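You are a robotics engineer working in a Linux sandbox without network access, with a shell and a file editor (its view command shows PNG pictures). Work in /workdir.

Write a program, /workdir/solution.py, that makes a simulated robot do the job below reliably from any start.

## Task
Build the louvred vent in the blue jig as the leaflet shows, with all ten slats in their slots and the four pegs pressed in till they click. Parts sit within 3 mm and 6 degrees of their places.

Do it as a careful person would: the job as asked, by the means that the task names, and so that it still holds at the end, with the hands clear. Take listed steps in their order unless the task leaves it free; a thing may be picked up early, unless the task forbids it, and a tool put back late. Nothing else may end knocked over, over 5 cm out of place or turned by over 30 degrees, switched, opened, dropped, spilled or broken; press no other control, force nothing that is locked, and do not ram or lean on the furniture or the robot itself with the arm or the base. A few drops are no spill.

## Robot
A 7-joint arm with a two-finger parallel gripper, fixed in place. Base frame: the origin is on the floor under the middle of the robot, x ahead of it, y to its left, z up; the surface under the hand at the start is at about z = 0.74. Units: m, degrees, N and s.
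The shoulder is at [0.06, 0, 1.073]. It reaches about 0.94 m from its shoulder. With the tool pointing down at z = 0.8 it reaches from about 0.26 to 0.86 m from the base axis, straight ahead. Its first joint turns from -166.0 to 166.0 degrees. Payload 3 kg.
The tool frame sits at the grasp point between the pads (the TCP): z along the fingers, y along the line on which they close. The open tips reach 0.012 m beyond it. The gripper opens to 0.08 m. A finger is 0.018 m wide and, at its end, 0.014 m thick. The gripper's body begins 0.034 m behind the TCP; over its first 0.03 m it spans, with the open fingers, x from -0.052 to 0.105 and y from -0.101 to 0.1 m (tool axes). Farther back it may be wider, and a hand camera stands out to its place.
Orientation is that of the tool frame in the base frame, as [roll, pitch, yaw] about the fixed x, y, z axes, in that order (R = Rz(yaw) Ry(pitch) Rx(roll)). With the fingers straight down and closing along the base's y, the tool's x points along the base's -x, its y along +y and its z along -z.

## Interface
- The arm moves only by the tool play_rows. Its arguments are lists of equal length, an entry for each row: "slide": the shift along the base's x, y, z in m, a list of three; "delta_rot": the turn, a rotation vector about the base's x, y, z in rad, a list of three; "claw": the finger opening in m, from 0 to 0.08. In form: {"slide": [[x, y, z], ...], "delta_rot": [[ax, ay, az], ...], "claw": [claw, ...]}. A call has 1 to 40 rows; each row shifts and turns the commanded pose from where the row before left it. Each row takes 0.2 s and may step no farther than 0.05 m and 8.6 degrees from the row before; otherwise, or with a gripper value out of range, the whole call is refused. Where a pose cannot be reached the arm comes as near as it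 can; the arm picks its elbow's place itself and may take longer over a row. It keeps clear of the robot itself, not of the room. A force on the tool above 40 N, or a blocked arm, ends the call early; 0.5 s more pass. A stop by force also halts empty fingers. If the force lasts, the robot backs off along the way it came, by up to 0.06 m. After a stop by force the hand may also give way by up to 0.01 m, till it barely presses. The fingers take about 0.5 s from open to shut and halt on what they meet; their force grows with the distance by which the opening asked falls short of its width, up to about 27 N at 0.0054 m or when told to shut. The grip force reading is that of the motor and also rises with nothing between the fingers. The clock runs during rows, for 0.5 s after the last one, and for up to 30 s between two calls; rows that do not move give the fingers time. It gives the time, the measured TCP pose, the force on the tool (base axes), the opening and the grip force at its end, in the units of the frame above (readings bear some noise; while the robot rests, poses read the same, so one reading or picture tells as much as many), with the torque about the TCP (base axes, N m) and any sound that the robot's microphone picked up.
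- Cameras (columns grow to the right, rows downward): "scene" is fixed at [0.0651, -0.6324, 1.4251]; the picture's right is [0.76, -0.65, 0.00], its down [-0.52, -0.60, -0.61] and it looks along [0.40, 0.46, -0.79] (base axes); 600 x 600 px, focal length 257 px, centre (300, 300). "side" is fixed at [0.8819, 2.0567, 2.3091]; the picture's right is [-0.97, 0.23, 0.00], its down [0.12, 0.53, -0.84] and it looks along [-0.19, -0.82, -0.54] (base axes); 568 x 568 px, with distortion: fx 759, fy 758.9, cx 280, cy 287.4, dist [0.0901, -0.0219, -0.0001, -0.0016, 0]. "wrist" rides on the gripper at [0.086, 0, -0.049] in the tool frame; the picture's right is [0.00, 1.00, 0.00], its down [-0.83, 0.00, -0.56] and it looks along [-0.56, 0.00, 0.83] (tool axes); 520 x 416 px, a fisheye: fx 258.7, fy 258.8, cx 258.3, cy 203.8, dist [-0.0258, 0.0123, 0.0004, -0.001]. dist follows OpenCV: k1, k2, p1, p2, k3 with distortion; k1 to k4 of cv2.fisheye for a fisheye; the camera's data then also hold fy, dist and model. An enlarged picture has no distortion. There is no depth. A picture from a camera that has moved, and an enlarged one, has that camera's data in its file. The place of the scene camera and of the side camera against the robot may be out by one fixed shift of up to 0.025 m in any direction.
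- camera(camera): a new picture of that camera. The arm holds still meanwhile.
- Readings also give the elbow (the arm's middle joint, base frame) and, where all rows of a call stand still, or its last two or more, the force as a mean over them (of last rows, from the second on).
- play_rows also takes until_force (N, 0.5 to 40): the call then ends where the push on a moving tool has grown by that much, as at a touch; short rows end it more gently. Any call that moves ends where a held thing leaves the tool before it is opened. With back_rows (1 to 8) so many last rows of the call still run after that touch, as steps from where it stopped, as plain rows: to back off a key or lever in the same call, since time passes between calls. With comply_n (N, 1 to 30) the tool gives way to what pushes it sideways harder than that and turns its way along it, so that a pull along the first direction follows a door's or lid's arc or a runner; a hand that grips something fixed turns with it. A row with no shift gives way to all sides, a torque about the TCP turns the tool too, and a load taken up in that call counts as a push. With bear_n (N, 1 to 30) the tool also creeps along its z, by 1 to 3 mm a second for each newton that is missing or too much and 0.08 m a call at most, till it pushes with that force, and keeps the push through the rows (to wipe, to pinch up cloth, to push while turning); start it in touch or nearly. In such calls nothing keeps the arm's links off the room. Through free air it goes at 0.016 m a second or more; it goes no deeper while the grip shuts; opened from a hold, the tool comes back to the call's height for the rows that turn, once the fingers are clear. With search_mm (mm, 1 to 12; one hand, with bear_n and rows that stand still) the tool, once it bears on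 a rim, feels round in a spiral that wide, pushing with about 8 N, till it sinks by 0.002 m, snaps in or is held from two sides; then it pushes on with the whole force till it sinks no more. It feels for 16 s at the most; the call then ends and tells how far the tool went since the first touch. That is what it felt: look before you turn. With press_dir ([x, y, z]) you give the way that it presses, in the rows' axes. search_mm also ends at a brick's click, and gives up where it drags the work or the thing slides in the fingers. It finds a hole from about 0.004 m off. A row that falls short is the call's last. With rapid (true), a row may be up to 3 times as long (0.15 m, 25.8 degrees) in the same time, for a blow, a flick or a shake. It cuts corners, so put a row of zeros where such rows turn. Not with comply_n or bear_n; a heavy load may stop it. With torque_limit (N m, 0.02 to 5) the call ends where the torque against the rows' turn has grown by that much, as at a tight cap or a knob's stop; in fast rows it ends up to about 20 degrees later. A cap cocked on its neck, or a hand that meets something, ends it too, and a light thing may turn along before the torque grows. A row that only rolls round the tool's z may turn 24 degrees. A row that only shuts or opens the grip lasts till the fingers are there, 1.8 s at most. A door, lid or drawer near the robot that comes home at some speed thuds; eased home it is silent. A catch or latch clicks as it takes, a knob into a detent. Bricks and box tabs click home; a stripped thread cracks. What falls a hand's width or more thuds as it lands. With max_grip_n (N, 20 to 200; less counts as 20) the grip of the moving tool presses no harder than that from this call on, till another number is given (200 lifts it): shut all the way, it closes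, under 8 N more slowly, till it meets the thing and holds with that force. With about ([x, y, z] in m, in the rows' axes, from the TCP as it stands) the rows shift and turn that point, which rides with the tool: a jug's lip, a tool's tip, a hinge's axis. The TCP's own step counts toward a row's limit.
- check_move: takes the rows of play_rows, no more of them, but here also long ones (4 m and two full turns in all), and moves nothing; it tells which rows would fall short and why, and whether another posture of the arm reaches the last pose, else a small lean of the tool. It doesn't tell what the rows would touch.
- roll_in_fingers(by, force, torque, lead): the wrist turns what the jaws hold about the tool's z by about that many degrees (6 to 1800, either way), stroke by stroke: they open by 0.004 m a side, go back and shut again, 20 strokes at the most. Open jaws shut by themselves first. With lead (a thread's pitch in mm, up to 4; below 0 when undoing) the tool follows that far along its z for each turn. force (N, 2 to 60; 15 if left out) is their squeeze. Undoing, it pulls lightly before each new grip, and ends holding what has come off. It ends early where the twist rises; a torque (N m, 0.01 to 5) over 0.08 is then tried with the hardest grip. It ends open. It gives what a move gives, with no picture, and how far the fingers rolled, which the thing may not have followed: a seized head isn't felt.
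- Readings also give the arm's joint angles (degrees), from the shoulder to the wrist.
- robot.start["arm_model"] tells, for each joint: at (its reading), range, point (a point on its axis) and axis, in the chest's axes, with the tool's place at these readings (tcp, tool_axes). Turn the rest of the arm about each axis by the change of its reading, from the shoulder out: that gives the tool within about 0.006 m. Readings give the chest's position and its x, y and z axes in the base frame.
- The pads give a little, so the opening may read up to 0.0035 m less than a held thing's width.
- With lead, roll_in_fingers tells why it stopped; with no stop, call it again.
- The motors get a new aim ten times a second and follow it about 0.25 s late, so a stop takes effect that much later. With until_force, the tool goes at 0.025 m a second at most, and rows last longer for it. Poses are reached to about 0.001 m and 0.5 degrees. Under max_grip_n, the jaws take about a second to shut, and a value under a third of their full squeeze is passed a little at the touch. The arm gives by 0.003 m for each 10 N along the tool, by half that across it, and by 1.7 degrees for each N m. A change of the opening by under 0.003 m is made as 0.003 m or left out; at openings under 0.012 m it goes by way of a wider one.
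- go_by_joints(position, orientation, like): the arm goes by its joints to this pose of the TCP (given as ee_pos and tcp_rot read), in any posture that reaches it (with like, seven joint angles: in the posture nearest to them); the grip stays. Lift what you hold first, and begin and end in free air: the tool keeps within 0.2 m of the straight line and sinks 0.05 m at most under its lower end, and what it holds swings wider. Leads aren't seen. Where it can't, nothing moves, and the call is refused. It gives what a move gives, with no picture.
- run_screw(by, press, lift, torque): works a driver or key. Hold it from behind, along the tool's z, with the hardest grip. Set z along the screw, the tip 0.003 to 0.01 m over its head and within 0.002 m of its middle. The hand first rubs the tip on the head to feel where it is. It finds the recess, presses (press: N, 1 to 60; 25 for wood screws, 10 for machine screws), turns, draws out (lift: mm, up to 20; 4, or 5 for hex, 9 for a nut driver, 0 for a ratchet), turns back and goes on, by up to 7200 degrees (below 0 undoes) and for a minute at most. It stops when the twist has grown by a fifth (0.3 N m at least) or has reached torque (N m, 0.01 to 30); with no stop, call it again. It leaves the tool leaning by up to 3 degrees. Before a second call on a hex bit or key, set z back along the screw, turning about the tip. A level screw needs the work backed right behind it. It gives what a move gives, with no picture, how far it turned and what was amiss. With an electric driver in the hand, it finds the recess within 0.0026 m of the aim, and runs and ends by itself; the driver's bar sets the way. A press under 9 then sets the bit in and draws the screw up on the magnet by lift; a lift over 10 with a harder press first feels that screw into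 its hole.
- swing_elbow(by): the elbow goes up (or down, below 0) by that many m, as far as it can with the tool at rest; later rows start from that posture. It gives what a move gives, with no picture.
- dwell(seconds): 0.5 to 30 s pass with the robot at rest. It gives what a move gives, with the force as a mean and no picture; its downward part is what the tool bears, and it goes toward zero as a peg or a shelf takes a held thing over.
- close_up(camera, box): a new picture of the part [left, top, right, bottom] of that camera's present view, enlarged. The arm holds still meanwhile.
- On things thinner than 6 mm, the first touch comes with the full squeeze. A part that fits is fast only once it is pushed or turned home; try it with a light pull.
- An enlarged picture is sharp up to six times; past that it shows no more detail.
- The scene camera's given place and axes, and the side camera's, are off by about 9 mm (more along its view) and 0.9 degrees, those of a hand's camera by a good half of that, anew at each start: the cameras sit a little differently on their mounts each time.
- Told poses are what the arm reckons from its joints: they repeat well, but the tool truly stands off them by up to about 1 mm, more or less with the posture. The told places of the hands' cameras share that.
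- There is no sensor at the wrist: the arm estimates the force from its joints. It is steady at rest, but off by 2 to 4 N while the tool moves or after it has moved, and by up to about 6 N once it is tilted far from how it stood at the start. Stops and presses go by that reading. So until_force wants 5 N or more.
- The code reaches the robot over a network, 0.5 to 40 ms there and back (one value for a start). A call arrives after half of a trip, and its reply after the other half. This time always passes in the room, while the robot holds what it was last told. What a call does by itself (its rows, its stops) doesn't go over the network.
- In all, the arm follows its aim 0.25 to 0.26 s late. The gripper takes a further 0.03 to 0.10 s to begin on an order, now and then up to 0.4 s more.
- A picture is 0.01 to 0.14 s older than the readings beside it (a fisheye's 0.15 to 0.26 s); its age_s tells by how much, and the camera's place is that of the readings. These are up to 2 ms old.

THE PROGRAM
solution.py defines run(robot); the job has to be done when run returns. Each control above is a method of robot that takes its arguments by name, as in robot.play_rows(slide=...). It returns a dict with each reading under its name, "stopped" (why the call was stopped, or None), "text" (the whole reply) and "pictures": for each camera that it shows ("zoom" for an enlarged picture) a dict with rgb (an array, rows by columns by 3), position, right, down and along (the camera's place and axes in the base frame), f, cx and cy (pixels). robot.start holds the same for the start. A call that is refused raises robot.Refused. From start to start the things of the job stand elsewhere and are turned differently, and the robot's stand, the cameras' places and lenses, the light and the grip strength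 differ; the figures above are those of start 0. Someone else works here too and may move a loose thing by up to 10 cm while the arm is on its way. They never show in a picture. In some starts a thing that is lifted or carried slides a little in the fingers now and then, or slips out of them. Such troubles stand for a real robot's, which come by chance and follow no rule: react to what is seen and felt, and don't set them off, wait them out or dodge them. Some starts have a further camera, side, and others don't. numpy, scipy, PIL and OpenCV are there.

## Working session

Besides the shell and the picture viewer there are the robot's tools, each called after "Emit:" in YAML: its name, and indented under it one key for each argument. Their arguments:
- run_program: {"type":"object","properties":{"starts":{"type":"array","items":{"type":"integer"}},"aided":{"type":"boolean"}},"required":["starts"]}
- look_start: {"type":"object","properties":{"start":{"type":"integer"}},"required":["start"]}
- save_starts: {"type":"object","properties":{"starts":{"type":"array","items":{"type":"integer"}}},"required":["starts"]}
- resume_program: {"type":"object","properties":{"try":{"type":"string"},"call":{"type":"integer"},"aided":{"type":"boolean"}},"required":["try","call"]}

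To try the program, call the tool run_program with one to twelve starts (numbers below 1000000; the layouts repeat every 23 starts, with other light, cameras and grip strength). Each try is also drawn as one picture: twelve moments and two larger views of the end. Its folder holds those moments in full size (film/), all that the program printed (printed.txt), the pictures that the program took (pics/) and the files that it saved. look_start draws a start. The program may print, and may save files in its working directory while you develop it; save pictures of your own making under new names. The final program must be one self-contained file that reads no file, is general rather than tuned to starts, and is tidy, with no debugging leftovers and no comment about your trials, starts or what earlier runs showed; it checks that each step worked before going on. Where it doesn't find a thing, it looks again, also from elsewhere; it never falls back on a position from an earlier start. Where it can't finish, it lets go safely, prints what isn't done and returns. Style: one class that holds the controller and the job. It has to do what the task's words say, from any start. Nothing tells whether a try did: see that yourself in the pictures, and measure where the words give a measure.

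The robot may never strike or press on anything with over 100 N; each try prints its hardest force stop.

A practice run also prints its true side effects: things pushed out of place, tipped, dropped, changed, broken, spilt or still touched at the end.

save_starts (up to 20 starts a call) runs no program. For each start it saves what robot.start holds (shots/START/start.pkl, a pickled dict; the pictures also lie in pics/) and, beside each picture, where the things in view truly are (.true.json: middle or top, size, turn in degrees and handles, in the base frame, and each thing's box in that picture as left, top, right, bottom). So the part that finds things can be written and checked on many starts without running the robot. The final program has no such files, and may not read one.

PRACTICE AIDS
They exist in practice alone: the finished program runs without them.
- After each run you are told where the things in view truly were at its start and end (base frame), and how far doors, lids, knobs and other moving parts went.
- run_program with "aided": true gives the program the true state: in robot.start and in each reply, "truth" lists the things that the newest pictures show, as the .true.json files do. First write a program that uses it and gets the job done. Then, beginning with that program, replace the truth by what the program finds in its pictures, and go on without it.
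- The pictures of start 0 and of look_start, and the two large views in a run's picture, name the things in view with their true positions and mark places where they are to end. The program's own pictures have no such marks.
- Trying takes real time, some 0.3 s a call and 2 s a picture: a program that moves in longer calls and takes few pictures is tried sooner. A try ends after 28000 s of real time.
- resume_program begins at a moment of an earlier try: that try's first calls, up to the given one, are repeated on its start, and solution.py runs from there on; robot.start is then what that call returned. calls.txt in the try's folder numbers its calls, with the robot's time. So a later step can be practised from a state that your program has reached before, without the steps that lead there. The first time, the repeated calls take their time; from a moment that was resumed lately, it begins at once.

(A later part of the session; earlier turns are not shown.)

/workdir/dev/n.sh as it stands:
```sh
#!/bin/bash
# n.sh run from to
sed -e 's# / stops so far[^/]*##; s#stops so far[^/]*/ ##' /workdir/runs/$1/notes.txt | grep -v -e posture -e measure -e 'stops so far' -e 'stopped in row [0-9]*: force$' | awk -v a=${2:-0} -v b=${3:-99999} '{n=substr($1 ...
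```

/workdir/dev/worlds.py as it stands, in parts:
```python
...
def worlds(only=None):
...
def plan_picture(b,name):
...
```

```bash
cd /workdir && cat src/f_job.py
```

```text
    # ------------------------------------------------------------ planning a part's way

    def deliveries(self, thing, targets, obstacles):
        """The grasps with which the thing can be brought to one of the targets, each with its best target."""
        ways = grasps(thing.kind)
        costs = self.rate([(target, way) for way in ways for target in targets], obstacles).reshape(len(ways), -1)
        return [Item(grasp=way, target=targets[row.argmin()], cost=way.cost + row.min())
                for way, row in zip(ways, costs) if row.min() < np.inf]

    def best_plan(self, thing, plans, obstacles, least_room=0.0):
        costs = self.rate([(thing.pose, plan.grasp) for plan in plans], obstacles, least_room)
        costs += [plan.cost for plan in plans]
        return plans[costs.argmin()] if np.isfinite(costs).any() else None

    def free_places(self, thing):
        """Poses on the bench where the thing would lie clear of all else, the nearest first."""
        shape, rest = SHAPES[thing.kind], RESTS.get(thing.kind, np.eye(4))
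        flat = thing.pose @ inverse(rest)
        angles = (0, 10, -10) if shape.high[0] > 100 else range(-180, 180, 30)
        moves = sorted(product((0, 20, 40, 60, 80, 110, 140, 180, 230, 290, 360, 440), range(0, 360, 15), angles),
                       key=lambda move: move[0] + abs(move[2]) / 3)
        axes = bearing(self.jig[:3, 0])
        poses = np.array([shift(*flat[:2, 3], self.bench) @ turn("z", axes + way) @ shift(far)
                          @ turn("z", bearing(flat[:3, 0]) + angle - axes - way) @ rest
                          for far, way, angle in moves if far or not way])
        ends = np.array([carry(inverse(self.jig) @ pose, [shape.low, shape.high]) for pose in poses])
        extent = np.abs(ends[..., :2] - BENCH_MIDDLE).max(1)
        on_bench = (extent < np.maximum(BENCH_HALF - 25, extent[0] + 1)).all(1)
        gap = gaps(carry_boxes(poses, [bounds(thing.kind, np.eye(4))]), self.obstacles(thing)[1:])[:, 0]
        return poses[on_bench & (gap > (25 if thing.kind == "peg" else 5))]

    def plan_move(self, thing, plans, later):
        """A makeshift grasp, and a place from which one of the plans will work among the `later` obstacles."""
        now, ways = self.obstacles(thing), grasps(thing.kind, True)
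        costs = self.rate([(thing.pose, way) for way in ways], now) + [way.cost for way in ways]
        ways = [ways[k] for k in np.argsort(costs)[:10] if costs[k] < np.inf]
        plans = sorted(plans, key=lambda plan: plan.cost)[::len(plans) // 20 + 1]
        places = self.free_places(thing) if ways and plans else []
        for first in range(0, len(places), 40):
            batch = places[first:first + 40]
            costs = self.rate([(place, plan.grasp) for place in batch for plan in plans], later, 6.0)
            for place in batch[np.isfinite(costs).reshape(len(batch), -1).mean(1) > (0.9 if thing.kind == "peg" else 0)]:
                for way, cost in zip(ways, self.rate([(place, way.shut or way) for way in ways], now, 3.0)):
                    if cost < np.inf and (way.lifts or self.slides_freely(thing, way, place, now)):
                        return Item(grasp=way, target=place)
        return None

    def slides_freely(self, thing, grasp, place, obstacles):
        poses = line(thing.pose, place, 10) + [place]
        gap = gaps(carry_boxes(poses, [bounds(thing.kind, np.eye(4))]), obstacles[1:])
        return gap.min() > 2 and np.isfinite(self.rate([(pose, grasp) for pose in poses], obstacles)).all()

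    # ------------------------------------------------------------ handling

    def pick(self, thing, grasp):
        """Grips the thing, after a last look from close by."""
        shape, covers = SHAPES[thing.kind], self.covers(thing)
        views = [self.see_from_above(thing)] if shape.high[0] > 100 else []
        self.opening = grasp.opening
        self.go(shift(z=HOVER) @ thing.pose @ grasp.pose)
        views.append(self.see(thing))
        pose, share = fit_resting(views, shape, thing.pose, 8, covers)
        near, near_share = fit_resting(views[-1:], shape, pose, 2, covers)
        note("pick", thing.kind, views[-1].n, "share", share, near_share, pp(inverse(thing.pose) @ pose), grasp.opening, pp(grasp.pose @ DOWN))
        if min(share, near_share) < 0.45 or apart(pose, near)[0] > 4 or apart(pose, thing.pose)[0] > 10:
            raise InterruptedError(f"the {thing.kind} is no longer where it was")
        thing.home, thing.grasp, goal = pose, grasp.shut or grasp, pose @ grasp.pose
        above = shift(z=min(HOVER, carry(pose, shape.corners)[:, 2].max() + 24 - goal[2, 3])) @ goal
        self.glide(above, pace=5, until_force=9)
        self.settle(above)
        self.glide(goal, pace=3, until_force=9)
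        if apart(self.tool, goal)[0] > 3:
            raise InterruptedError(f"something is in the way at the {thing.kind}")
        self.settle(goal)
        self.set_jaws(0.0)
        note("  grip", self.width, pp(inverse(goal) @ self.tool), self.reading["force"])
        slack = 8 if abs(grasp.pose[2, 1]) > 0.15 else 3
        if abs(self.width - grasp.width) > slack:
            self.set_jaws(grasp.opening)
            raise InterruptedError(f"the fingers did not catch the {thing.kind}")
        miss = (inverse(self.tool) @ goal)[:3, 3]
        thing.grip, thing.width = shift(miss[0], 0, miss[2]) @ inverse(thing.grasp.pose), self.width
        thing.pose = self.tool @ thing.grip
        thing.snapshot = self.see(thing, 10)
        self.held, thing.built = thing, False

    def lift(self):
        self.follow([shift(z=15) @ self.aim], pace=4)
        self.rise(HOVER - 15)

    def check_grip(self):
        """Looks whether the held thing has slid in the fingers, and allows for it."""
        thing = self.held
        thing.pose = self.tool @ thing.grip
        view = self.see(thing, 10)
        slack = (0 if thing.kind == "strip" else 4, 0.3, 4, 0.2, 5, 0.2)
        pose, share = fit_pose([view], SHAPES[thing.kind], view.tool @ thing.grip, slack, (8, 4, 2, 1, 0.6),
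                               pivot=view.tool)
        slide = inverse(view.tool) @ pose @ inverse(thing.grip)
        x, z, pitch = slide[0, 3], slide[2, 3], np.degrees(rotvec(slide)[1])
        note("  in hand", view.n, share, np.array([x, z, pitch]), self.width)
        if share > 0.6 and (np.abs([x, z, pitch]) > ((2.5, 8, 6) if thing.kind in ("slat", "peg") else (1.8, 3, 2.5))).any():
            note("  SLID")
            thing.grip = shift(x, 0, z) @ turn("y", pitch) @ thing.grip
            return True
        return False

    def lower(self, target, way, tolerance, offsets=((0, 0),), force=9):
        """Takes the held thing along `way` to the target; where it meets a rim it tries a little aside."""
        def tool_at(share, offset=(0, 0)):
            return shift(*self.jig[:3, :2] @ offset - share * way) @ target @ inverse(self.held.grip)

        self.go(shift(z=25) @ tool_at(1))
        self.check_grip()
        length, share = np.linalg.norm(way), 1.0
        for offset in offsets:
            self.glide(tool_at(share, offset), pace=6, until_force=12)
            self.settle(tool_at(share, offset))
            self.glide(tool_at(-1 / length, offset), pace=2, until_force=force)
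            short = (tool_at(0, offset) - self.tool)[:3, 3] @ way / length
            note("  down", offset, short, self.reading["force"])
            if short < tolerance:
                return True
            share = (short + 3) / length
            self.glide(tool_at(share, offset), pace=3)
        return False

    def insert(self, *arguments):
        if not self.lower(*arguments):
            raise InterruptedError(f"the {self.held.kind} did not go into its place")

    def let_go(self, opening, away):
        thing, self.held = self.held, None
        thing.pose = self.tool @ thing.grip
        self.set_jaws(opening)
        self.follow([shift(*20 * unit(away)) @ self.aim], pace=6)
        self.rise(HOVER - 20)

    def move_aside(self, thing, plans, later):
        """Moves a thing that can't be taken properly where it lies to where it can."""
        plan = self.plan_move(thing, plans, later)
        note("move aside", thing.kind, pp(inverse(self.jig) @ thing.pose), plan and pp(inverse(self.jig) @ plan.target))
        if plan:
            self.pick(thing, plan.grasp)
            if plan.grasp.lifts:
                self.lift()
                self.lower(plan.target, -10 * UP, 3)
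            else:
                self.glide(plan.target @ inverse(thing.grip), pace=6, spin=2)
            self.let_go(thing.grasp.opening, UP)
            thing.pose, _ = fit_resting([self.see_from_above(thing)], SHAPES[thing.kind], plan.target, 16,
                                        self.covers(thing))
        return plan is not None

    def make_room(self):
        """Pegs and strips that the frame or their neighbours would hem in are moved while that is possible."""
        for thing in self.loose("peg") + self.loose("strip"):
            later = self.obstacles(thing, STRIP_TOP if thing.kind == "peg" else FRAME_TOP)
            plans = [Item(grasp=way, cost=way.cost) for way in grasps(thing.kind)]
            if np.isinf(self.rate([(thing.pose, plan.grasp) for plan in plans], later, 3.0)).all():
                self.move_aside(thing, plans, later)

    def fetch(self, kind, targets):
        """Lifts a thing of the kind with a grasp that suits one of the targets."""
        things = sorted(self.loose(kind), key=lambda thing: apart(thing.pose, targets[0])[0])
        for thing in things:
            obstacles = self.obstacles(thing)
            plans = self.deliveries(thing, targets, obstacles)
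            plan = self.best_plan(thing, plans, obstacles)
            if not plan and self.move_aside(thing, plans, obstacles):
                plan = self.best_plan(thing, plans, obstacles)
            if plan:
                self.pick(thing, plan.grasp)
                self.lift()
                return thing, plan
        raise InterruptedError(f"no {kind} can be taken" if things else f"no loose {kind} was found")

    # ------------------------------------------------------------ the steps

    def built(self, word):
        return [thing for thing in self.things if thing.built and word in thing.kind]

    def spanning(self, points, height):
        """The level pose midway between two points, with its x along the jig's x or y."""
        first, second = sorted(carry(inverse(self.jig), points), key=np.sum)
        return self.jig @ shift(*(first + second)[:2] / 2, height) @ turn("z", bearing(second - first))

    def across_stiles(self, x, height):
        return self.spanning([carry(stile.pose, (x, 0, 20)) for stile in self.built("stile")], height)

    def hole_in(self, kind, x, y):
        """The mouth of the hole in a rail or strip at this corner of the frame."""
        reach, top = (STILE_Y if kind == "rail" else RAIL_X), SHAPES[kind].high[2]
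        holes = [carry(thing.pose, (end, 0, top)) for thing in self.built(kind) for end in (reach, -reach)]
        return min(holes, key=lambda hole: np.linalg.norm(hole - carry(self.jig, (x, y, 0))))

    def lay(self, kind, place, drop, tolerance):
        """Lays a stile, rail or strip straight down into its place and checks that it lies there."""
        thing, plan = self.fetch(kind, [place] if "stile" in kind else [place, place @ turn("z", 180)])
        self.insert(plan.target, -drop * UP, drop / 3.3, 1.2 * TRIES, 12)
        self.let_go(plan.grasp.opening, UP)
        thing.pose = plan.target
        view = self.see_from_above(thing)
        thing.pose, share = fit_pose([view], SHAPES[kind], plan.target, (5, 5, 0.3, 0.1, 2, 3), (8, 4, 2, 1),
                                     self.covers(thing))
        ends = [SHAPES[kind].low, SHAPES[kind].high]
        miss = np.abs(carry(inverse(plan.target) @ thing.pose, ends) - ends).max(0)
        note("  placed", view.n, share, pp(inverse(plan.target) @ thing.pose), miss)
        if share < 0.5 or (miss > (tolerance, tolerance, 3)).any():
            raise InterruptedError(f"the {kind} does not lie in its place")
        thing.built = True

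    def lay_stile(self, kind, side):
        self.lay(kind, self.jig @ shift(0, side * (STILE_Y + 0.3)), 22, 2.5)

    def lay_rail(self, side):
        self.lay("rail", self.across_stiles(side * RAIL_X, 0), 46, 2.5)

    def lay_strip(self, side):
        for rail in self.built("rail"):
            self.measure(rail, self.see_from_above(rail))
        holes = [self.hole_in("rail", end * RAIL_X, side * STILE_Y) for end in (-1, 1)]
        self.lay("strip", self.spanning(holes, FRAME_TOP), 8, 1.8)

    def measure(self, thing, view):
        """Follows the small shifts of a part that is built in."""
        pose, share = fit_pose([view], SHAPES[thing.kind], thing.pose, (1, 1, 0, 0, 0, 0.1), (2, 1), self.covers(thing))
        note("   measure", thing.kind, view.n, share, pp(inverse(self.jig) @ pose)[[0, 1, 5]])
        if share > 0.45:
            thing.pose = pose

    def slot(self, number):
        """The pose of a slat that is home in the slot."""
        return self.across_stiles(SLOT_X[number], 20) @ turn("x", SLOT_LEAN) @ shift(z=0.7)

    def slat_stands_out(self, slat, number):
        """How far the slat stands out of its slot; None if it isn't in it."""
        slat.pose = self.slot(number) @ shift(z=12)
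        view = self.see_from_above(slat, 25)
        fits = [fit_pose([view], SHAPES["slat"], self.slot(number) @ shift(z=out), (0.5, 0, 8, 0, 2, 0.3), (4, 2, 1),
                         self.covers(slat)) for out in (0, 9, 18, 27, 36)]
        slat.pose, share = max(fits, key=lambda fit: fit[1])
        note("  placed", view.n, share, pp(inverse(self.slot(number)) @ slat.pose))
        for stile in self.built("stile"):
            self.measure(stile, view)
        ends = carry(inverse(self.slot(number)) @ slat.pose, [(70, 0, 0), (-70, 0, 0)])
        return ends[:, 2].max() if share > 0.4 and ends[:, 2].min() > -6 else None

    def push_slat(self, slat, number, out):
        """Pushes the slat's top edge down the slot with the shut fingers."""
        edge = self.slot(number) @ shift(z=SLAT_HALF[2])
        tools = [edge @ turn("z", 90) @ DOWN @ turn("y", pitch) @ shift(z=-FINGER_TIP) for pitch in (-12, -25, -40)]
        tools.append(tools[-1] @ turn("z", 180))
        _, room, gap = self.assess(tools, [0] * len(tools), self.obstacles(slat))
        tool = tools[np.minimum(room, 5 * gap).clip(max=5).argmax()]
        self.opening = 0.0
        start = shift(*edge[:3, 2] * (out + 8)) @ tool
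        self.go(shift(z=20) @ start)
        self.glide(start, pace=6)
        self.glide(tool, pace=2, until_force=14)
        note("  pushed", pp(inverse(tool) @ self.tool), room, gap)
        self.rise(HOVER)

    def fit_slat(self, number):
        """The hand can't lean as far as the slot does, so the slat is set into its mouth and slides home."""
        mouth = self.slot(number) @ shift(0, -0.5, 15.5) @ turn("x", -10) @ shift(z=SLAT_HALF[2])
        slat, plan = self.fetch("slat", [mouth, mouth @ turn("z", 180)])
        self.insert(plan.target, -16 * mouth[:3, 2], 4.0, [(0, y) for y in (0, 1.3, -1.3, 2.6, -2.6, 4, -4, 0)])
        self.let_go(15, mouth[:3, 2])
        for _ in range(4):
            out = self.slat_stands_out(slat, number)
            if out is None:
                break
            if out < 2.5:
                slat.pose, slat.built = self.slot(number), True
                return
            self.push_slat(slat, number, out)
        raise InterruptedError("the slat is not home in its slot")

    def press_peg(self, peg, hole):
        """Presses slowly on the peg's head till it clicks."""
        tools = [hole @ shift(z=SHAPES["peg"].high[2] + FINGER_TIP) @ turn("z", angle) @ DOWN for angle in range(0, 360, 30)]
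        _, room, gap = self.assess(tools, [0] * len(tools), self.obstacles(peg))
        home = tools[np.minimum(room, gap).argmax()]
        above = shift(z=46) @ home
        self.opening = 0.0
        self.go(above)
        self.settle(above)
        idle = self.reading["force"][2]
        self.glide(home, pace=2, until_force=6)
        force = self.reading["force"][2] - idle
        note("  touch", self.tool[:3, 3] - home[:3, 3])
        for _ in range(40):
            if force > 32 or (self.snapped and force > 18):
                break
            self.follow([shift(z=-np.clip((30 - force) / 5, 0.5, 3)) @ self.aim], pace=1)
            force = self.reading["force"][2] - idle
        note("  pressed", self.snapped, self.tool[:3, 3] - home[:3, 3], force)
        peg.pose = shift(z=max(0, self.tool[2, 3] - home[2, 3])) @ hole
        self.rise(HOVER)

    def fit_peg(self, x, y):
        corner = x * RAIL_X, y * STILE_Y
        lower, upper = self.hole_in("rail", *corner), self.hole_in("strip", *corner)
        hole = posed(self.jig[:3, :3], (*(0.6 * lower + 0.4 * upper)[:2], self.jig[2, 3] + STRIP_TOP))
        note("hole", lower - upper)
        peg, plan = self.fetch("peg", [hole @ shift(z=23) @ turn("z", angle) for angle in range(0, 360, 15)])
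        self.snapped = False
        self.insert(plan.target, -26 * UP, 5.0, 1.6 * TRIES, 7)
        self.let_go(plan.grasp.opening, UP)
        self.press_peg(peg, hole)
        if not self.snapped:
            raise InterruptedError("the peg did not click")
        peg.built = True

    # ------------------------------------------------------------ the job

    def prepare(self):
        self.find_jig()
        views = self.survey_views()
        self.find_leaflet(views)
        self.calibrate()
        for view in views:
            view.pose = view.tool @ self.mount
        self.fixtures = [box(self.jig, corners.min(0), corners.max(0)) for corners in SHAPES["jig"].solids]
        self.find_leaflet(views)
        self.take_stock(views)

    def recover(self):
        """Puts back what the hand still holds, and looks at the whole bench again."""
        self.rise(max(0, self.bench + 110 - self.aim[2, 3]))
        if self.held:
            self.lower(self.held.home, -16 * UP, 4.0, TRIES)
            self.let_go(self.held.grasp.opening, UP)
        self.opening = 80.0
        self.take_stock(self.survey_views())

    def attempt(self, step, *arguments):
        for _ in range(4):
            try:
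                return step(*arguments)
            except InterruptedError as setback:
                print(f"Looking again: {setback}.")
                note("SETBACK", setback); checkpoint(self, "setback")
                self.recover()
        raise RuntimeError("a step failed again and again")

    def steps(self):
        return [("near stile", self.lay_stile, "near stile", -1), ("far stile", self.lay_stile, "far stile", 1),
                ("left rail", self.lay_rail, -1), ("right rail", self.lay_rail, 1),
                *((f"slat {number + 1}", self.fit_slat, number) for number in range(10)),
                ("near cover strip", self.lay_strip, -1), ("far cover strip", self.lay_strip, 1),
                *((f"peg {number + 1}", self.fit_peg, *corner) for number, corner in enumerate(product((-1, 1), (-1, 1))))]
```

```bash
cd /workdir && cat dev/h_log.py dev/h_t.py dev/ed.py dev/off.py dev/worlds.py dev/plansim.py; ls runs runs/019* shots; nproc; free -g
```

```text
# ---- development harness
import pickle, time, os
np.set_printoptions(precision=2, suppress=True, linewidth=200)
LOG = []
def pp(T): return np.r_[T[:3,3],np.degrees(rotvec(T))]
NOTES=open('notes.txt','w')
def note(*a):
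    print(f'[{CALLS[0]}]',*[round(float(x),2) if isinstance(x,(float,np.floating)) else ('('+' '.join(f'{v:.2f}'.rstrip('0').rstrip('.') for v in np.ravel(x))+')' if isinstance(x,np.ndarray) else x) for x in a],file=NOTES,flush=True)
CALLS=[0]
class Counted:
    def __init__(s,r): s._r=r; s.start=r.start; s.Refused=r.Refused
    def __getattr__(s,n):
        f=getattr(s._r,n)
        def g(**k):
            CALLS[0]+=1
            r=f(**k)
            if r.get('truth'): TRUTH[0]=r['truth'] if isinstance(r['truth'],list) else r['truth']['things']
            extra=[l for l in r['text'].split('\n') if l.split(':')[0] not in ('t','ee_pos','tcp_rot','force','torque','gripper_width','grip_force','joint angles','elbow','chest position','chest axes','mean force','stops so far') and not l.startswith('joints allow')]
            if extra and n not in ('close_up','camera'): note('      >',' / '.join(extra).replace('the force on the tool changed by as much as was asked; the commanded pose now lies on the row\'s line, as far along as the tool got','force')[:200])
            return r
        return g
def lite(t): return Item(**{k:v for k,v in t.__dict__.items() if k!='snapshot'})
TRUTH=[None]
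_cg=VentBuilder.check_grip
def _check(self):
    t=self.held; c=bounds(t.kind,self.tool@t.grip)[:,3]; r=_cg(self)
    if TRUTH[0] and t.kind!='peg':
        x=min(TRUTH[0],key=lambda x:np.linalg.norm(1000*np.array(x['centre'])-c)); d=self.tool[:3,:3].T@(1000*np.array(x['centre'])-c)
        note('  TRUE-BIG' if np.linalg.norm(d)>2.5 else '  true',t.kind,d,x['tilt'],np.diff(x['foot_top_z'])*1000)
    return r
VentBuilder.check_grip=_check
_mv = VentBuilder.make_view
def _make_view(self, shot):
    v = _mv(self, shot)
    v.n = len(LOG)
    LOG.append(pickle.loads(pickle.dumps(dict(shot={k: x for k, x in shot.items() if k != 'rgb'}, reading={k: x for k, x in self.reading.items() if k not in ('pictures', 'text', 'truth')},
                    things=[lite(t) for t in self.things], held=self.held and lite(self.held), call=CALLS[0]))))
    return v
VentBuilder.make_view = _make_view
def state(b):
    d={k: v for k, v in b.__dict__.items() if k not in ('robot','reading','start')}
    for t in b.things:
        if t is not b.held: t.__dict__.pop('snapshot',None)
    d['start']={k: v for k, v in b.start.items() if k != 'pictures'}
    return d
def dump(b):
    pickle.dump(dict(log=LOG, state=state(b), start=state(b)['start']), open('log.pkl', 'wb'))
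def checkpoint(b,tag):
    b.follow([],rest=1)
    note('CHECKPOINT',tag,CALLS[0],'t',b.reading['t'])
    pickle.dump(state(b),open(f'ck_{CALLS[0]}.pkl','wb'))
def begin(robot,resume=None):
    robot=Counted(robot)
    if not resume: return VentBuilder(robot)
    d=pickle.load(open('/workdir/runs/%s/ck_%d.pkl'%resume,'rb'))
    b=VentBuilder(Item(start={**d['start'],'pictures':{'wrist':d['lens']}})); b.__dict__.update(d); b.robot=robot; b.reading=robot.start; CALLS[0]=resume[1]
    return b

RESUME=None
def run(robot):
    b = begin(robot,RESUME)
    try:
        if not RESUME:
            b.prepare(); note([(t.kind,round(float(getattr(t,'score',0)),2)) for t in b.things if t.kind[-3:] in('ile','peg')],len(b.things)); b.done=0; checkpoint(b,'prepared')
        for name,step,*args in b.steps()[b.done:]:
            if b.done in (0,1,2,4,14): b.attempt(b.make_room)
            b.attempt(step,*args); b.done+=1; checkpoint(b,name)
        print('ALL DONE')
    except RuntimeError as e: print('GAVE UP at',b.done,e)
    finally:
        dump(b)
def sub(f,a,b,n=1):
    import glob
    f=glob.glob('/workdir/src/'+f+'_*.py')[0] if len(f)==1 else f
    s=open(f).read(); assert a in s,(f,a); open(f,'w').write(s.replace(a,b) if n==0 else s.replace(a,b,n))
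def redef(f,name,text):
    "replace a function or method"
    import glob,re
    f=glob.glob('/workdir/src/'+f+'_*.py')[0]; s=open(f).read()
    m=re.search(r'^( *)def '+name+r'\(',s,re.M); assert m,name
    e=re.compile(r'\n+(?=^ {0,%d}\S)|\n*\Z'%len(m.group(1)),re.M).search(s,m.end())
    open(f,'w').write(s[:m.start()]+text.strip('\n')+s[e.start():] if text.strip() else s[:m.start()]+s[e.end():])
import sys,glob,pickle,time,os,json
sys.path.insert(0,'/workdir/dev')
from mont import mont
exec(''.join(open(f).read() for f in sorted(glob.glob('/workdir/src/*.py'))))
np.set_printoptions(precision=2, suppress=True, linewidth=200)
class Run:
    def __init__(s,name):
        s.dir='/workdir/runs/'+name
        d=pickle.load(open(s.dir+'/log.pkl','rb')); s.d=d; s.log=d['log']; s.files=sorted(glob.glob(s.dir+'/pics/*_zoom.png'),key=lambda f:int(os.path.basename(f).split('_')[0]))
        st=dict(d['start']); st['pictures']=pickle.load(open('/workdir/shots/0/start.pkl','rb'))['pictures']
        s.b=VentBuilder(Item(start=st)); s.b.__dict__.update({k:v for k,v in d['state'].items() if v is not None})
    def rgb(s,i): return cv2.imread(s.files[i])[...,::-1].copy()
    def view(s,i):
        s.b.reading=s.log[i]['reading']
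        return s.b.make_view({**s.log[i]['shot'],'rgb':s.rgb(i)})
def draw(view,items,gain=1.3,k=2):
    im=cv2.resize(np.clip(view.image*gain,0,255).astype(np.uint8),None,fx=k,fy=k,interpolation=cv2.INTER_CUBIC)
    for shape,pose in items:
        shape=SHAPES.get(shape,shape) if isinstance(shape,str) else shape
        for outline,col in ((False,(0,255,255)),(True,(0,255,0))):
            if not outline and not len(shape.creases): continue
            for u in model_edges(view,shape,pose,outline)[1]:
                cv2.circle(im,tuple(int(v) for v in np.round(((u+.5)*k-.5)*16)),9*k,col,-1,cv2.LINE_AA,4)
    return im
def pp(T): return np.r_[T[:3,3],np.degrees(rotvec(T))]
def note(*a): print(*a)
def show(run,idx,cols=4,size=420,out='/tmp/a.png',over=True):
    r=run if isinstance(run,Run) else Run(run); ims=[]
    for i in idx:
        v=r.view(i); L=r.log[i]
        items=[(t.kind,t.pose) for t in L['things'] if t.kind not in('rack','leaflet')] if over else []
        im=draw(v,items,k=1); cv2.putText(im,str(i),(5,25),0,.8,(255,255,255),2); ims.append(im)
    if out: mont(ims,out,cols,size)
    return ims
exec(open('/workdir/dev/off.py').read())
def worlds(only=None):
    f='/workdir/dev/worlds.pkl'
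    if not os.path.exists(f):
        W={}
        for s,d in [(0,'010_start0')]+[(s,f'016_start{s}') for s in (2,4,6,8,9,10)]:
            ck=min(glob.glob('/workdir/runs/'+d+'/ck_*.pkl'),key=lambda f:int(f.split('_')[-1][:-4])); W[s]=pickle.load(open(ck,'rb'))
        for s in (1,3,5,7,11,12):
            r=Run(f'009_start{s}'); b=r.b
            views=[r.view(i) for i in range(len(r.log)-10,len(r.log))]
            b.fixtures = [box(b.jig, c.min(0), c.max(0)) for c in SHAPES["jig"].solids]; b.find_leaflet(views); b.take_stock(views)
            W[s]={k:v for k,v in b.__dict__.items() if k not in('robot','reading','start')}; W[s]['start']=r.d['start']
        pickle.dump(W,open(f,'wb'))
    W=pickle.load(open(f,'rb'))
    for s in sorted(W):
        if only and s not in only: continue
        d=W[s]; b=VentBuilder(Item(start={**d['start'],'pictures':{'wrist':d['lens']}})); b.__dict__.update(d); b.held=None; yield s,b
def rel(b,T,kind): T=inverse(b.jig)@T@inverse(RESTS.get(kind,np.eye(4))); return '(%d,%d,%d)'%(*T[:2,3],bearing(T[:3,0]))
def plan_picture(b,name):
    im=np.full((330,660,3),255,np.uint8); J=inverse(b.jig)
    P=lambda p:(carry(J,p)[...,:2]*(.5,-.5)+(330,200)).astype(np.int32)
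    for o in b.obstacles()[1:]:
        c=np.array([o[:,3]+o[:,:3]@(o[:,4]*s) for s in product((1,-1),repeat=3)])
        cv2.polylines(im,[cv2.convexHull(P(c))],True,(255,0,0) if abs(o[:,4].max()-30)<.1 else (0,0,0),1)
    for t in b.loose('peg'): cv2.circle(im,tuple(int(v) for v in P(carry(t.pose,(0,0,8)))),4,(255,0,0),-1)
    for r in (260,860): cv2.polylines(im,[P(ring(0,0,740,r,200))],True,(0,160,255),1)
    cv2.putText(im,str(name),(5,25),0,.8,(0,0,0),2); return im
exec(open('/workdir/dev/worlds.py').read())
for name,b in worlds([int(a) for a in sys.argv[1:]]):
    t0=time.time(); out=[]; J=b.jig
    def rel(T,kind): T=inverse(J)@T@inverse(RESTS.get(kind,np.eye(4))); return '(%d,%d,%d)'%(*T[:2,3],bearing(T[:3,0]))
    def aside(t,plans,later):
        p=b.plan_move(t,plans,later); out.append(f"{k}:{t.kind}{rel(t.pose,t.kind)}->"+(f"{rel(p.target,t.kind)}w{p.grasp.width:.0f}{'' if p.grasp.lifts else 'drag'}" if p else 'X'))
        if p: t.pose=p.target
        return p
    b.move_aside=aside
    both=lambda T:[T,T@turn('z',180)]
    steps=[('near stile',[J@shift(0,-80)]),('far stile',[J@shift(0,80)])]+[('rail',both(J@shift(x*168)@turn('z',90))) for x in (-1,1)]
    steps+=[('slat',both(J@shift(x,0,20)@turn('z',90)@turn('x',40)@shift(0,-.5,16.2)@turn('x',-10)@shift(z=18))) for x in SLOT_X]
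    steps+=[('strip',both(J@shift(0,y*80,40))) for y in (-1,1)]+[('peg',[J@shift(x*168,y*80,75)@turn('z',a) for a in range(0,360,15)]) for x in (-1,1) for y in (-1,1)]
    for k,(kind,targets) in enumerate(steps):
        if k in (0,1,2,4,14): b.make_room()
        t=min(b.loose(kind),key=lambda t:apart(t.pose,targets[0])[0]); ob=b.obstacles(t)
        plans=b.deliveries(t,targets,ob); p=b.best_plan(t,plans,ob)
        if not p and aside(t,plans,ob): p=b.best_plan(t,plans,ob)
        if not p: out.append(f'FAIL {k} {kind} {len(plans)}')
        t.pose=targets[0]@shift(z={'slat':0,'peg':-23}.get(kind,0)); t.built=True
        if kind=='slat': t.pose=b.slot(k-4)
    print(name,round(time.time()-t0),*out)
runs:
002_start0
003_start0
004_start0
005_start0
006_start0
007_start0
007_start1
007_start2
007_start3
008_start0
009_start1
009_start11
009_start12
009_start3
009_start5
009_start7
010_start0
011_start0
012_start0
013_start0
014_start0
015_start0
016_start10
016_start2
016_start4
016_start6
016_start8
016_start9
017_start0
017_start2
017_start9
018_start9
019_start1
019_start11
019_start12
019_start3
019_start5
019_start7
020_start11

runs/019_start1:
calls.txt
ck_119.pkl
ck_146.pkl
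ck_280.pkl
ck_425.pkl
ck_51.pkl
ck_579.pkl
ck_737.pkl
film
film.png
log.pkl
notes.txt
pics
printed.txt
solution.py

runs/019_start11:
calls.txt
ck_128.pkl
ck_154.pkl
ck_157.pkl
ck_218.pkl
ck_249.pkl
ck_320.pkl
ck_323.pkl
ck_367.pkl
ck_394.pkl
ck_423.pkl
ck_494.pkl
ck_52.pkl
ck_540.pkl
ck_600.pkl
ck_675.pkl
ck_770.pkl
film
film.png
log.pkl
notes.txt
pics
printed.txt
solution.py

runs/019_start12:
calls.txt
ck_180.pkl
ck_208.pkl
ck_236.pkl
ck_262.pkl
ck_319.pkl
ck_407.pkl
ck_505.pkl
ck_52.pkl
ck_598.pkl
film
film.png
log.pkl
notes.txt
pics
printed.txt
solution.py

runs/019_start3:
calls.txt
ck_1002.pkl
ck_155.pkl
ck_184.pkl
ck_208.pkl
ck_230.pkl
ck_257.pkl
ck_283.pkl
ck_305.pkl
ck_333.pkl
ck_361.pkl
ck_386.pkl
ck_411.pkl
ck_436.pkl
ck_461.pkl
ck_488.pkl
ck_49.pkl
ck_521.pkl
ck_555.pkl
ck_574.pkl
ck_717.pkl
ck_859.pkl
film
film.png
log.pkl
notes.txt
pics
printed.txt
solution.py

runs/019_start5:
calls.txt
ck_140.pkl
ck_192.pkl
ck_218.pkl
ck_243.pkl
ck_267.pkl
ck_293.pkl
ck_320.pkl
ck_351.pkl
ck_431.pkl
ck_52.pkl
ck_524.pkl
ck_607.pkl
film
film.png
log.pkl
notes.txt
pics
printed.txt
solution.py

runs/019_start7:
calls.txt
ck_132.pkl
ck_160.pkl
ck_179.pkl
ck_199.pkl
ck_223.pkl
ck_250.pkl
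ck_273.pkl
ck_298.pkl
ck_322.pkl
ck_350.pkl
ck_377.pkl
ck_404.pkl
ck_431.pkl
ck_458.pkl
ck_484.pkl
ck_513.pkl
ck_527.pkl
ck_53.pkl
film
film.png
log.pkl
notes.txt
pics
printed.txt
solution.py

shots:
0
1
10
11
12
13
14
15
16
17
18
19
2
3
4
5
6
7
8
9
2
               total        used        free      shared  buff/cache   available
Mem:               3           0           3           0           0           3
Swap:              0           0           0
```

View /workdir/runs/019_start7/film.png

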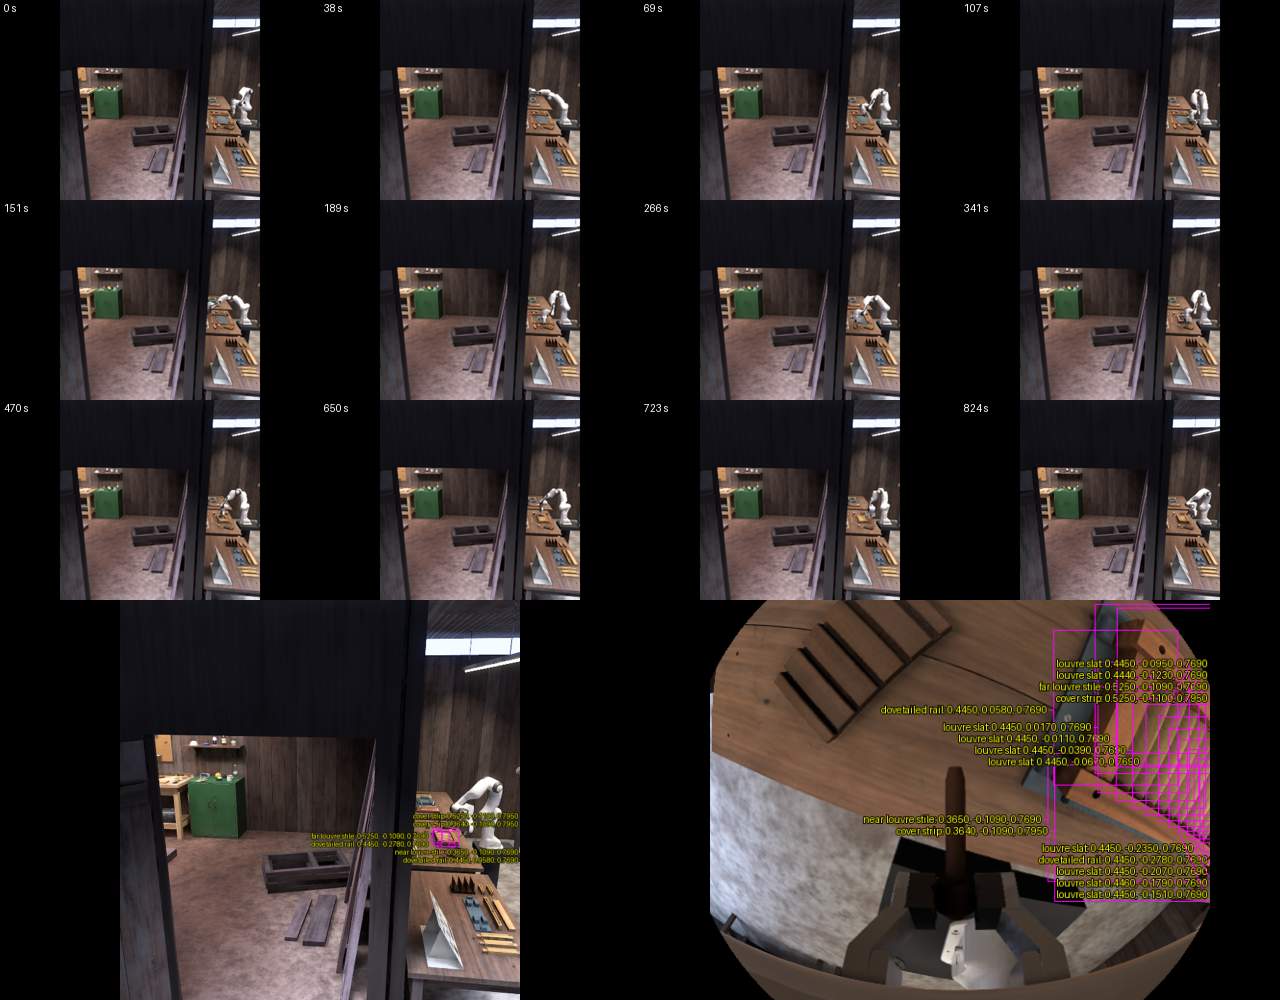

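```bash
cd /workdir && ls start0/pics pics runs/019_start7/film | head -50; bash dev/n.sh 019_start7 480 600; python3 -c "
import pickle
d=pickle.load(open('shots/0/start.pkl','rb')); print(d['arm_model'])"
```

```text
pics:

runs/019_start7/film:
00_0s.png
01_38s.png
02_69s.png
03_107s.png
04_151s.png
05_189s.png
06_266s.png
07_341s.png
08_470s.png
09_650s.png
10_723s.png
11_824s.png

start0/pics:
000_scene.json
000_scene.png
000_side.json
000_side.png
000_wrist.json
000_wrist.png
[483]   placed 96 0.95 (0.3 0.06 0.16 0 -0.06 -0.14) (0.32 0.54 0.36)
[484] CHECKPOINT near cover strip 484 t 743.1
[492] pick strip 100 share 0.82 0.84 (-0.2 0.22 0 0 0 -0.08) 46 (0 0 15 0 0 0)
[498]   grip 29.1 (0.01 0.1 0.12 -0.04 -0.01 -0.18) [-1.9, -1.3, -0.3]
[505]   in hand 102 0.86 (-0 0.37 -0.06) 29.1
[505]   true strip (-0.09 -0.37 0.72) 0 (12)
[507]   down (0 0) 0.37 [-2.1, 2.6, 6.0]
[512]   placed 103 0.95 (0.25 0.15 -0.02 -0 0.11 0.22) (0.31 0.91 0.41)
[513] CHECKPOINT far cover strip 513 t 794.7
[513] hole (-0.32 -0.92 -12.43)
[516] pick peg 104 share 0.8 0.8 (0.01 0.44 0.12 0.02 -0 -0) 30 (-7.1 0 9.19 0 -50 0)
[521]   grip 14.9 (0.03 0.17 -0.01 0.06 -0.1 -0.09) [1.7, -0.2, -0.5]
[526]       > out of reach, approached as far as the arm can: row 11 (row 11: joint 5, 6 at its end (1 is at the shoulder); short by 0.004 m and 2.0 degrees)
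[526] SETBACK the arm did not get where it was to go
[527] CHECKPOINT setback 527 t 822.8
{'at': [14.37, -15.47, 0.57, 146.62, 0.2, 48.81, 14.81], 'range': [[-164.0, 164.0], [-99.0, 99.0], [-164.0, 164.0], [6.0, 174.0], [-164.0, 164.0], [-33.0, 179.0], [-209.0, 119.0]], 'point': [[0.06, 0.0, 0.0], [0.06, 0.0, 0.0], [-0.0216, -0.0209, 0.3046], [0.0552, -0.0004, 0.3266], [0.3872, 0.0875, 0.136], [0.3872, 0.0875, 0.136], [0.4723, 0.11, 0.029]], 'axis': [[0.0, 0.0, 1.0], [-0.2481, 0.9687, 0.0], [-0.2583, -0.0662, 0.9638], [-0.2574, 0.9663, -0.0027], [0.728, 0.1921, -0.6581], [-0.2552, 0.9669, 0.0], [0.0005, 0.0001, -1.0]], 'slides': [False, False, False, False, False, False, False], 'tcp': [0.4724, 0.11, -0.071], 'tool_axes': [[-1.0, 0.0005, -0.0005], [0.0005, 1.0, 0.0001], [0.0005, 0.0001, -1.0]]}
```

View /workdir/start0/pics/000_scene.png

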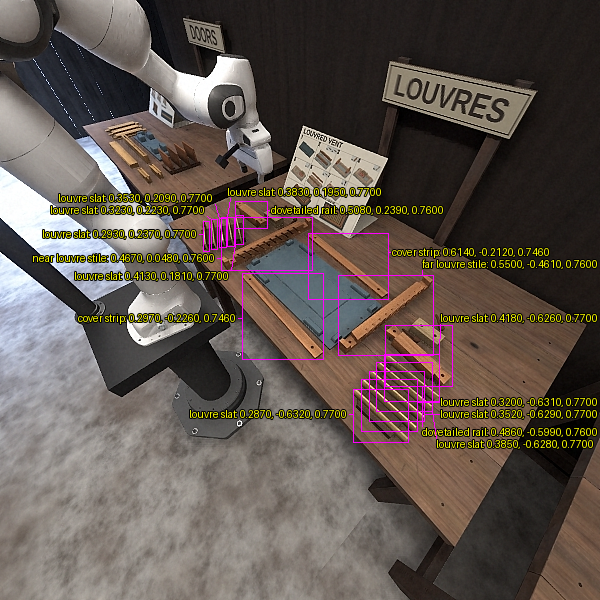

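```bash
cd /workdir && cat > /tmp/p.py <<'E'
exec(open('/workdir/dev/worlds.py').read())
ims=[plan_picture(b,n) for n,b in worlds()]
ims+= [ims[0]*0+255]*2
im=np.vstack([np.hstack(ims[i:i+3]) for i in range(0,15,3)])
cv2.imwrite('/tmp/a.png',cv2.resize(im,None,fx=.8,fy=.8,interpolation=cv2.INTER_AREA)[...,::-1])
E
python3 /tmp/p.py
```

```text
(no output)
```

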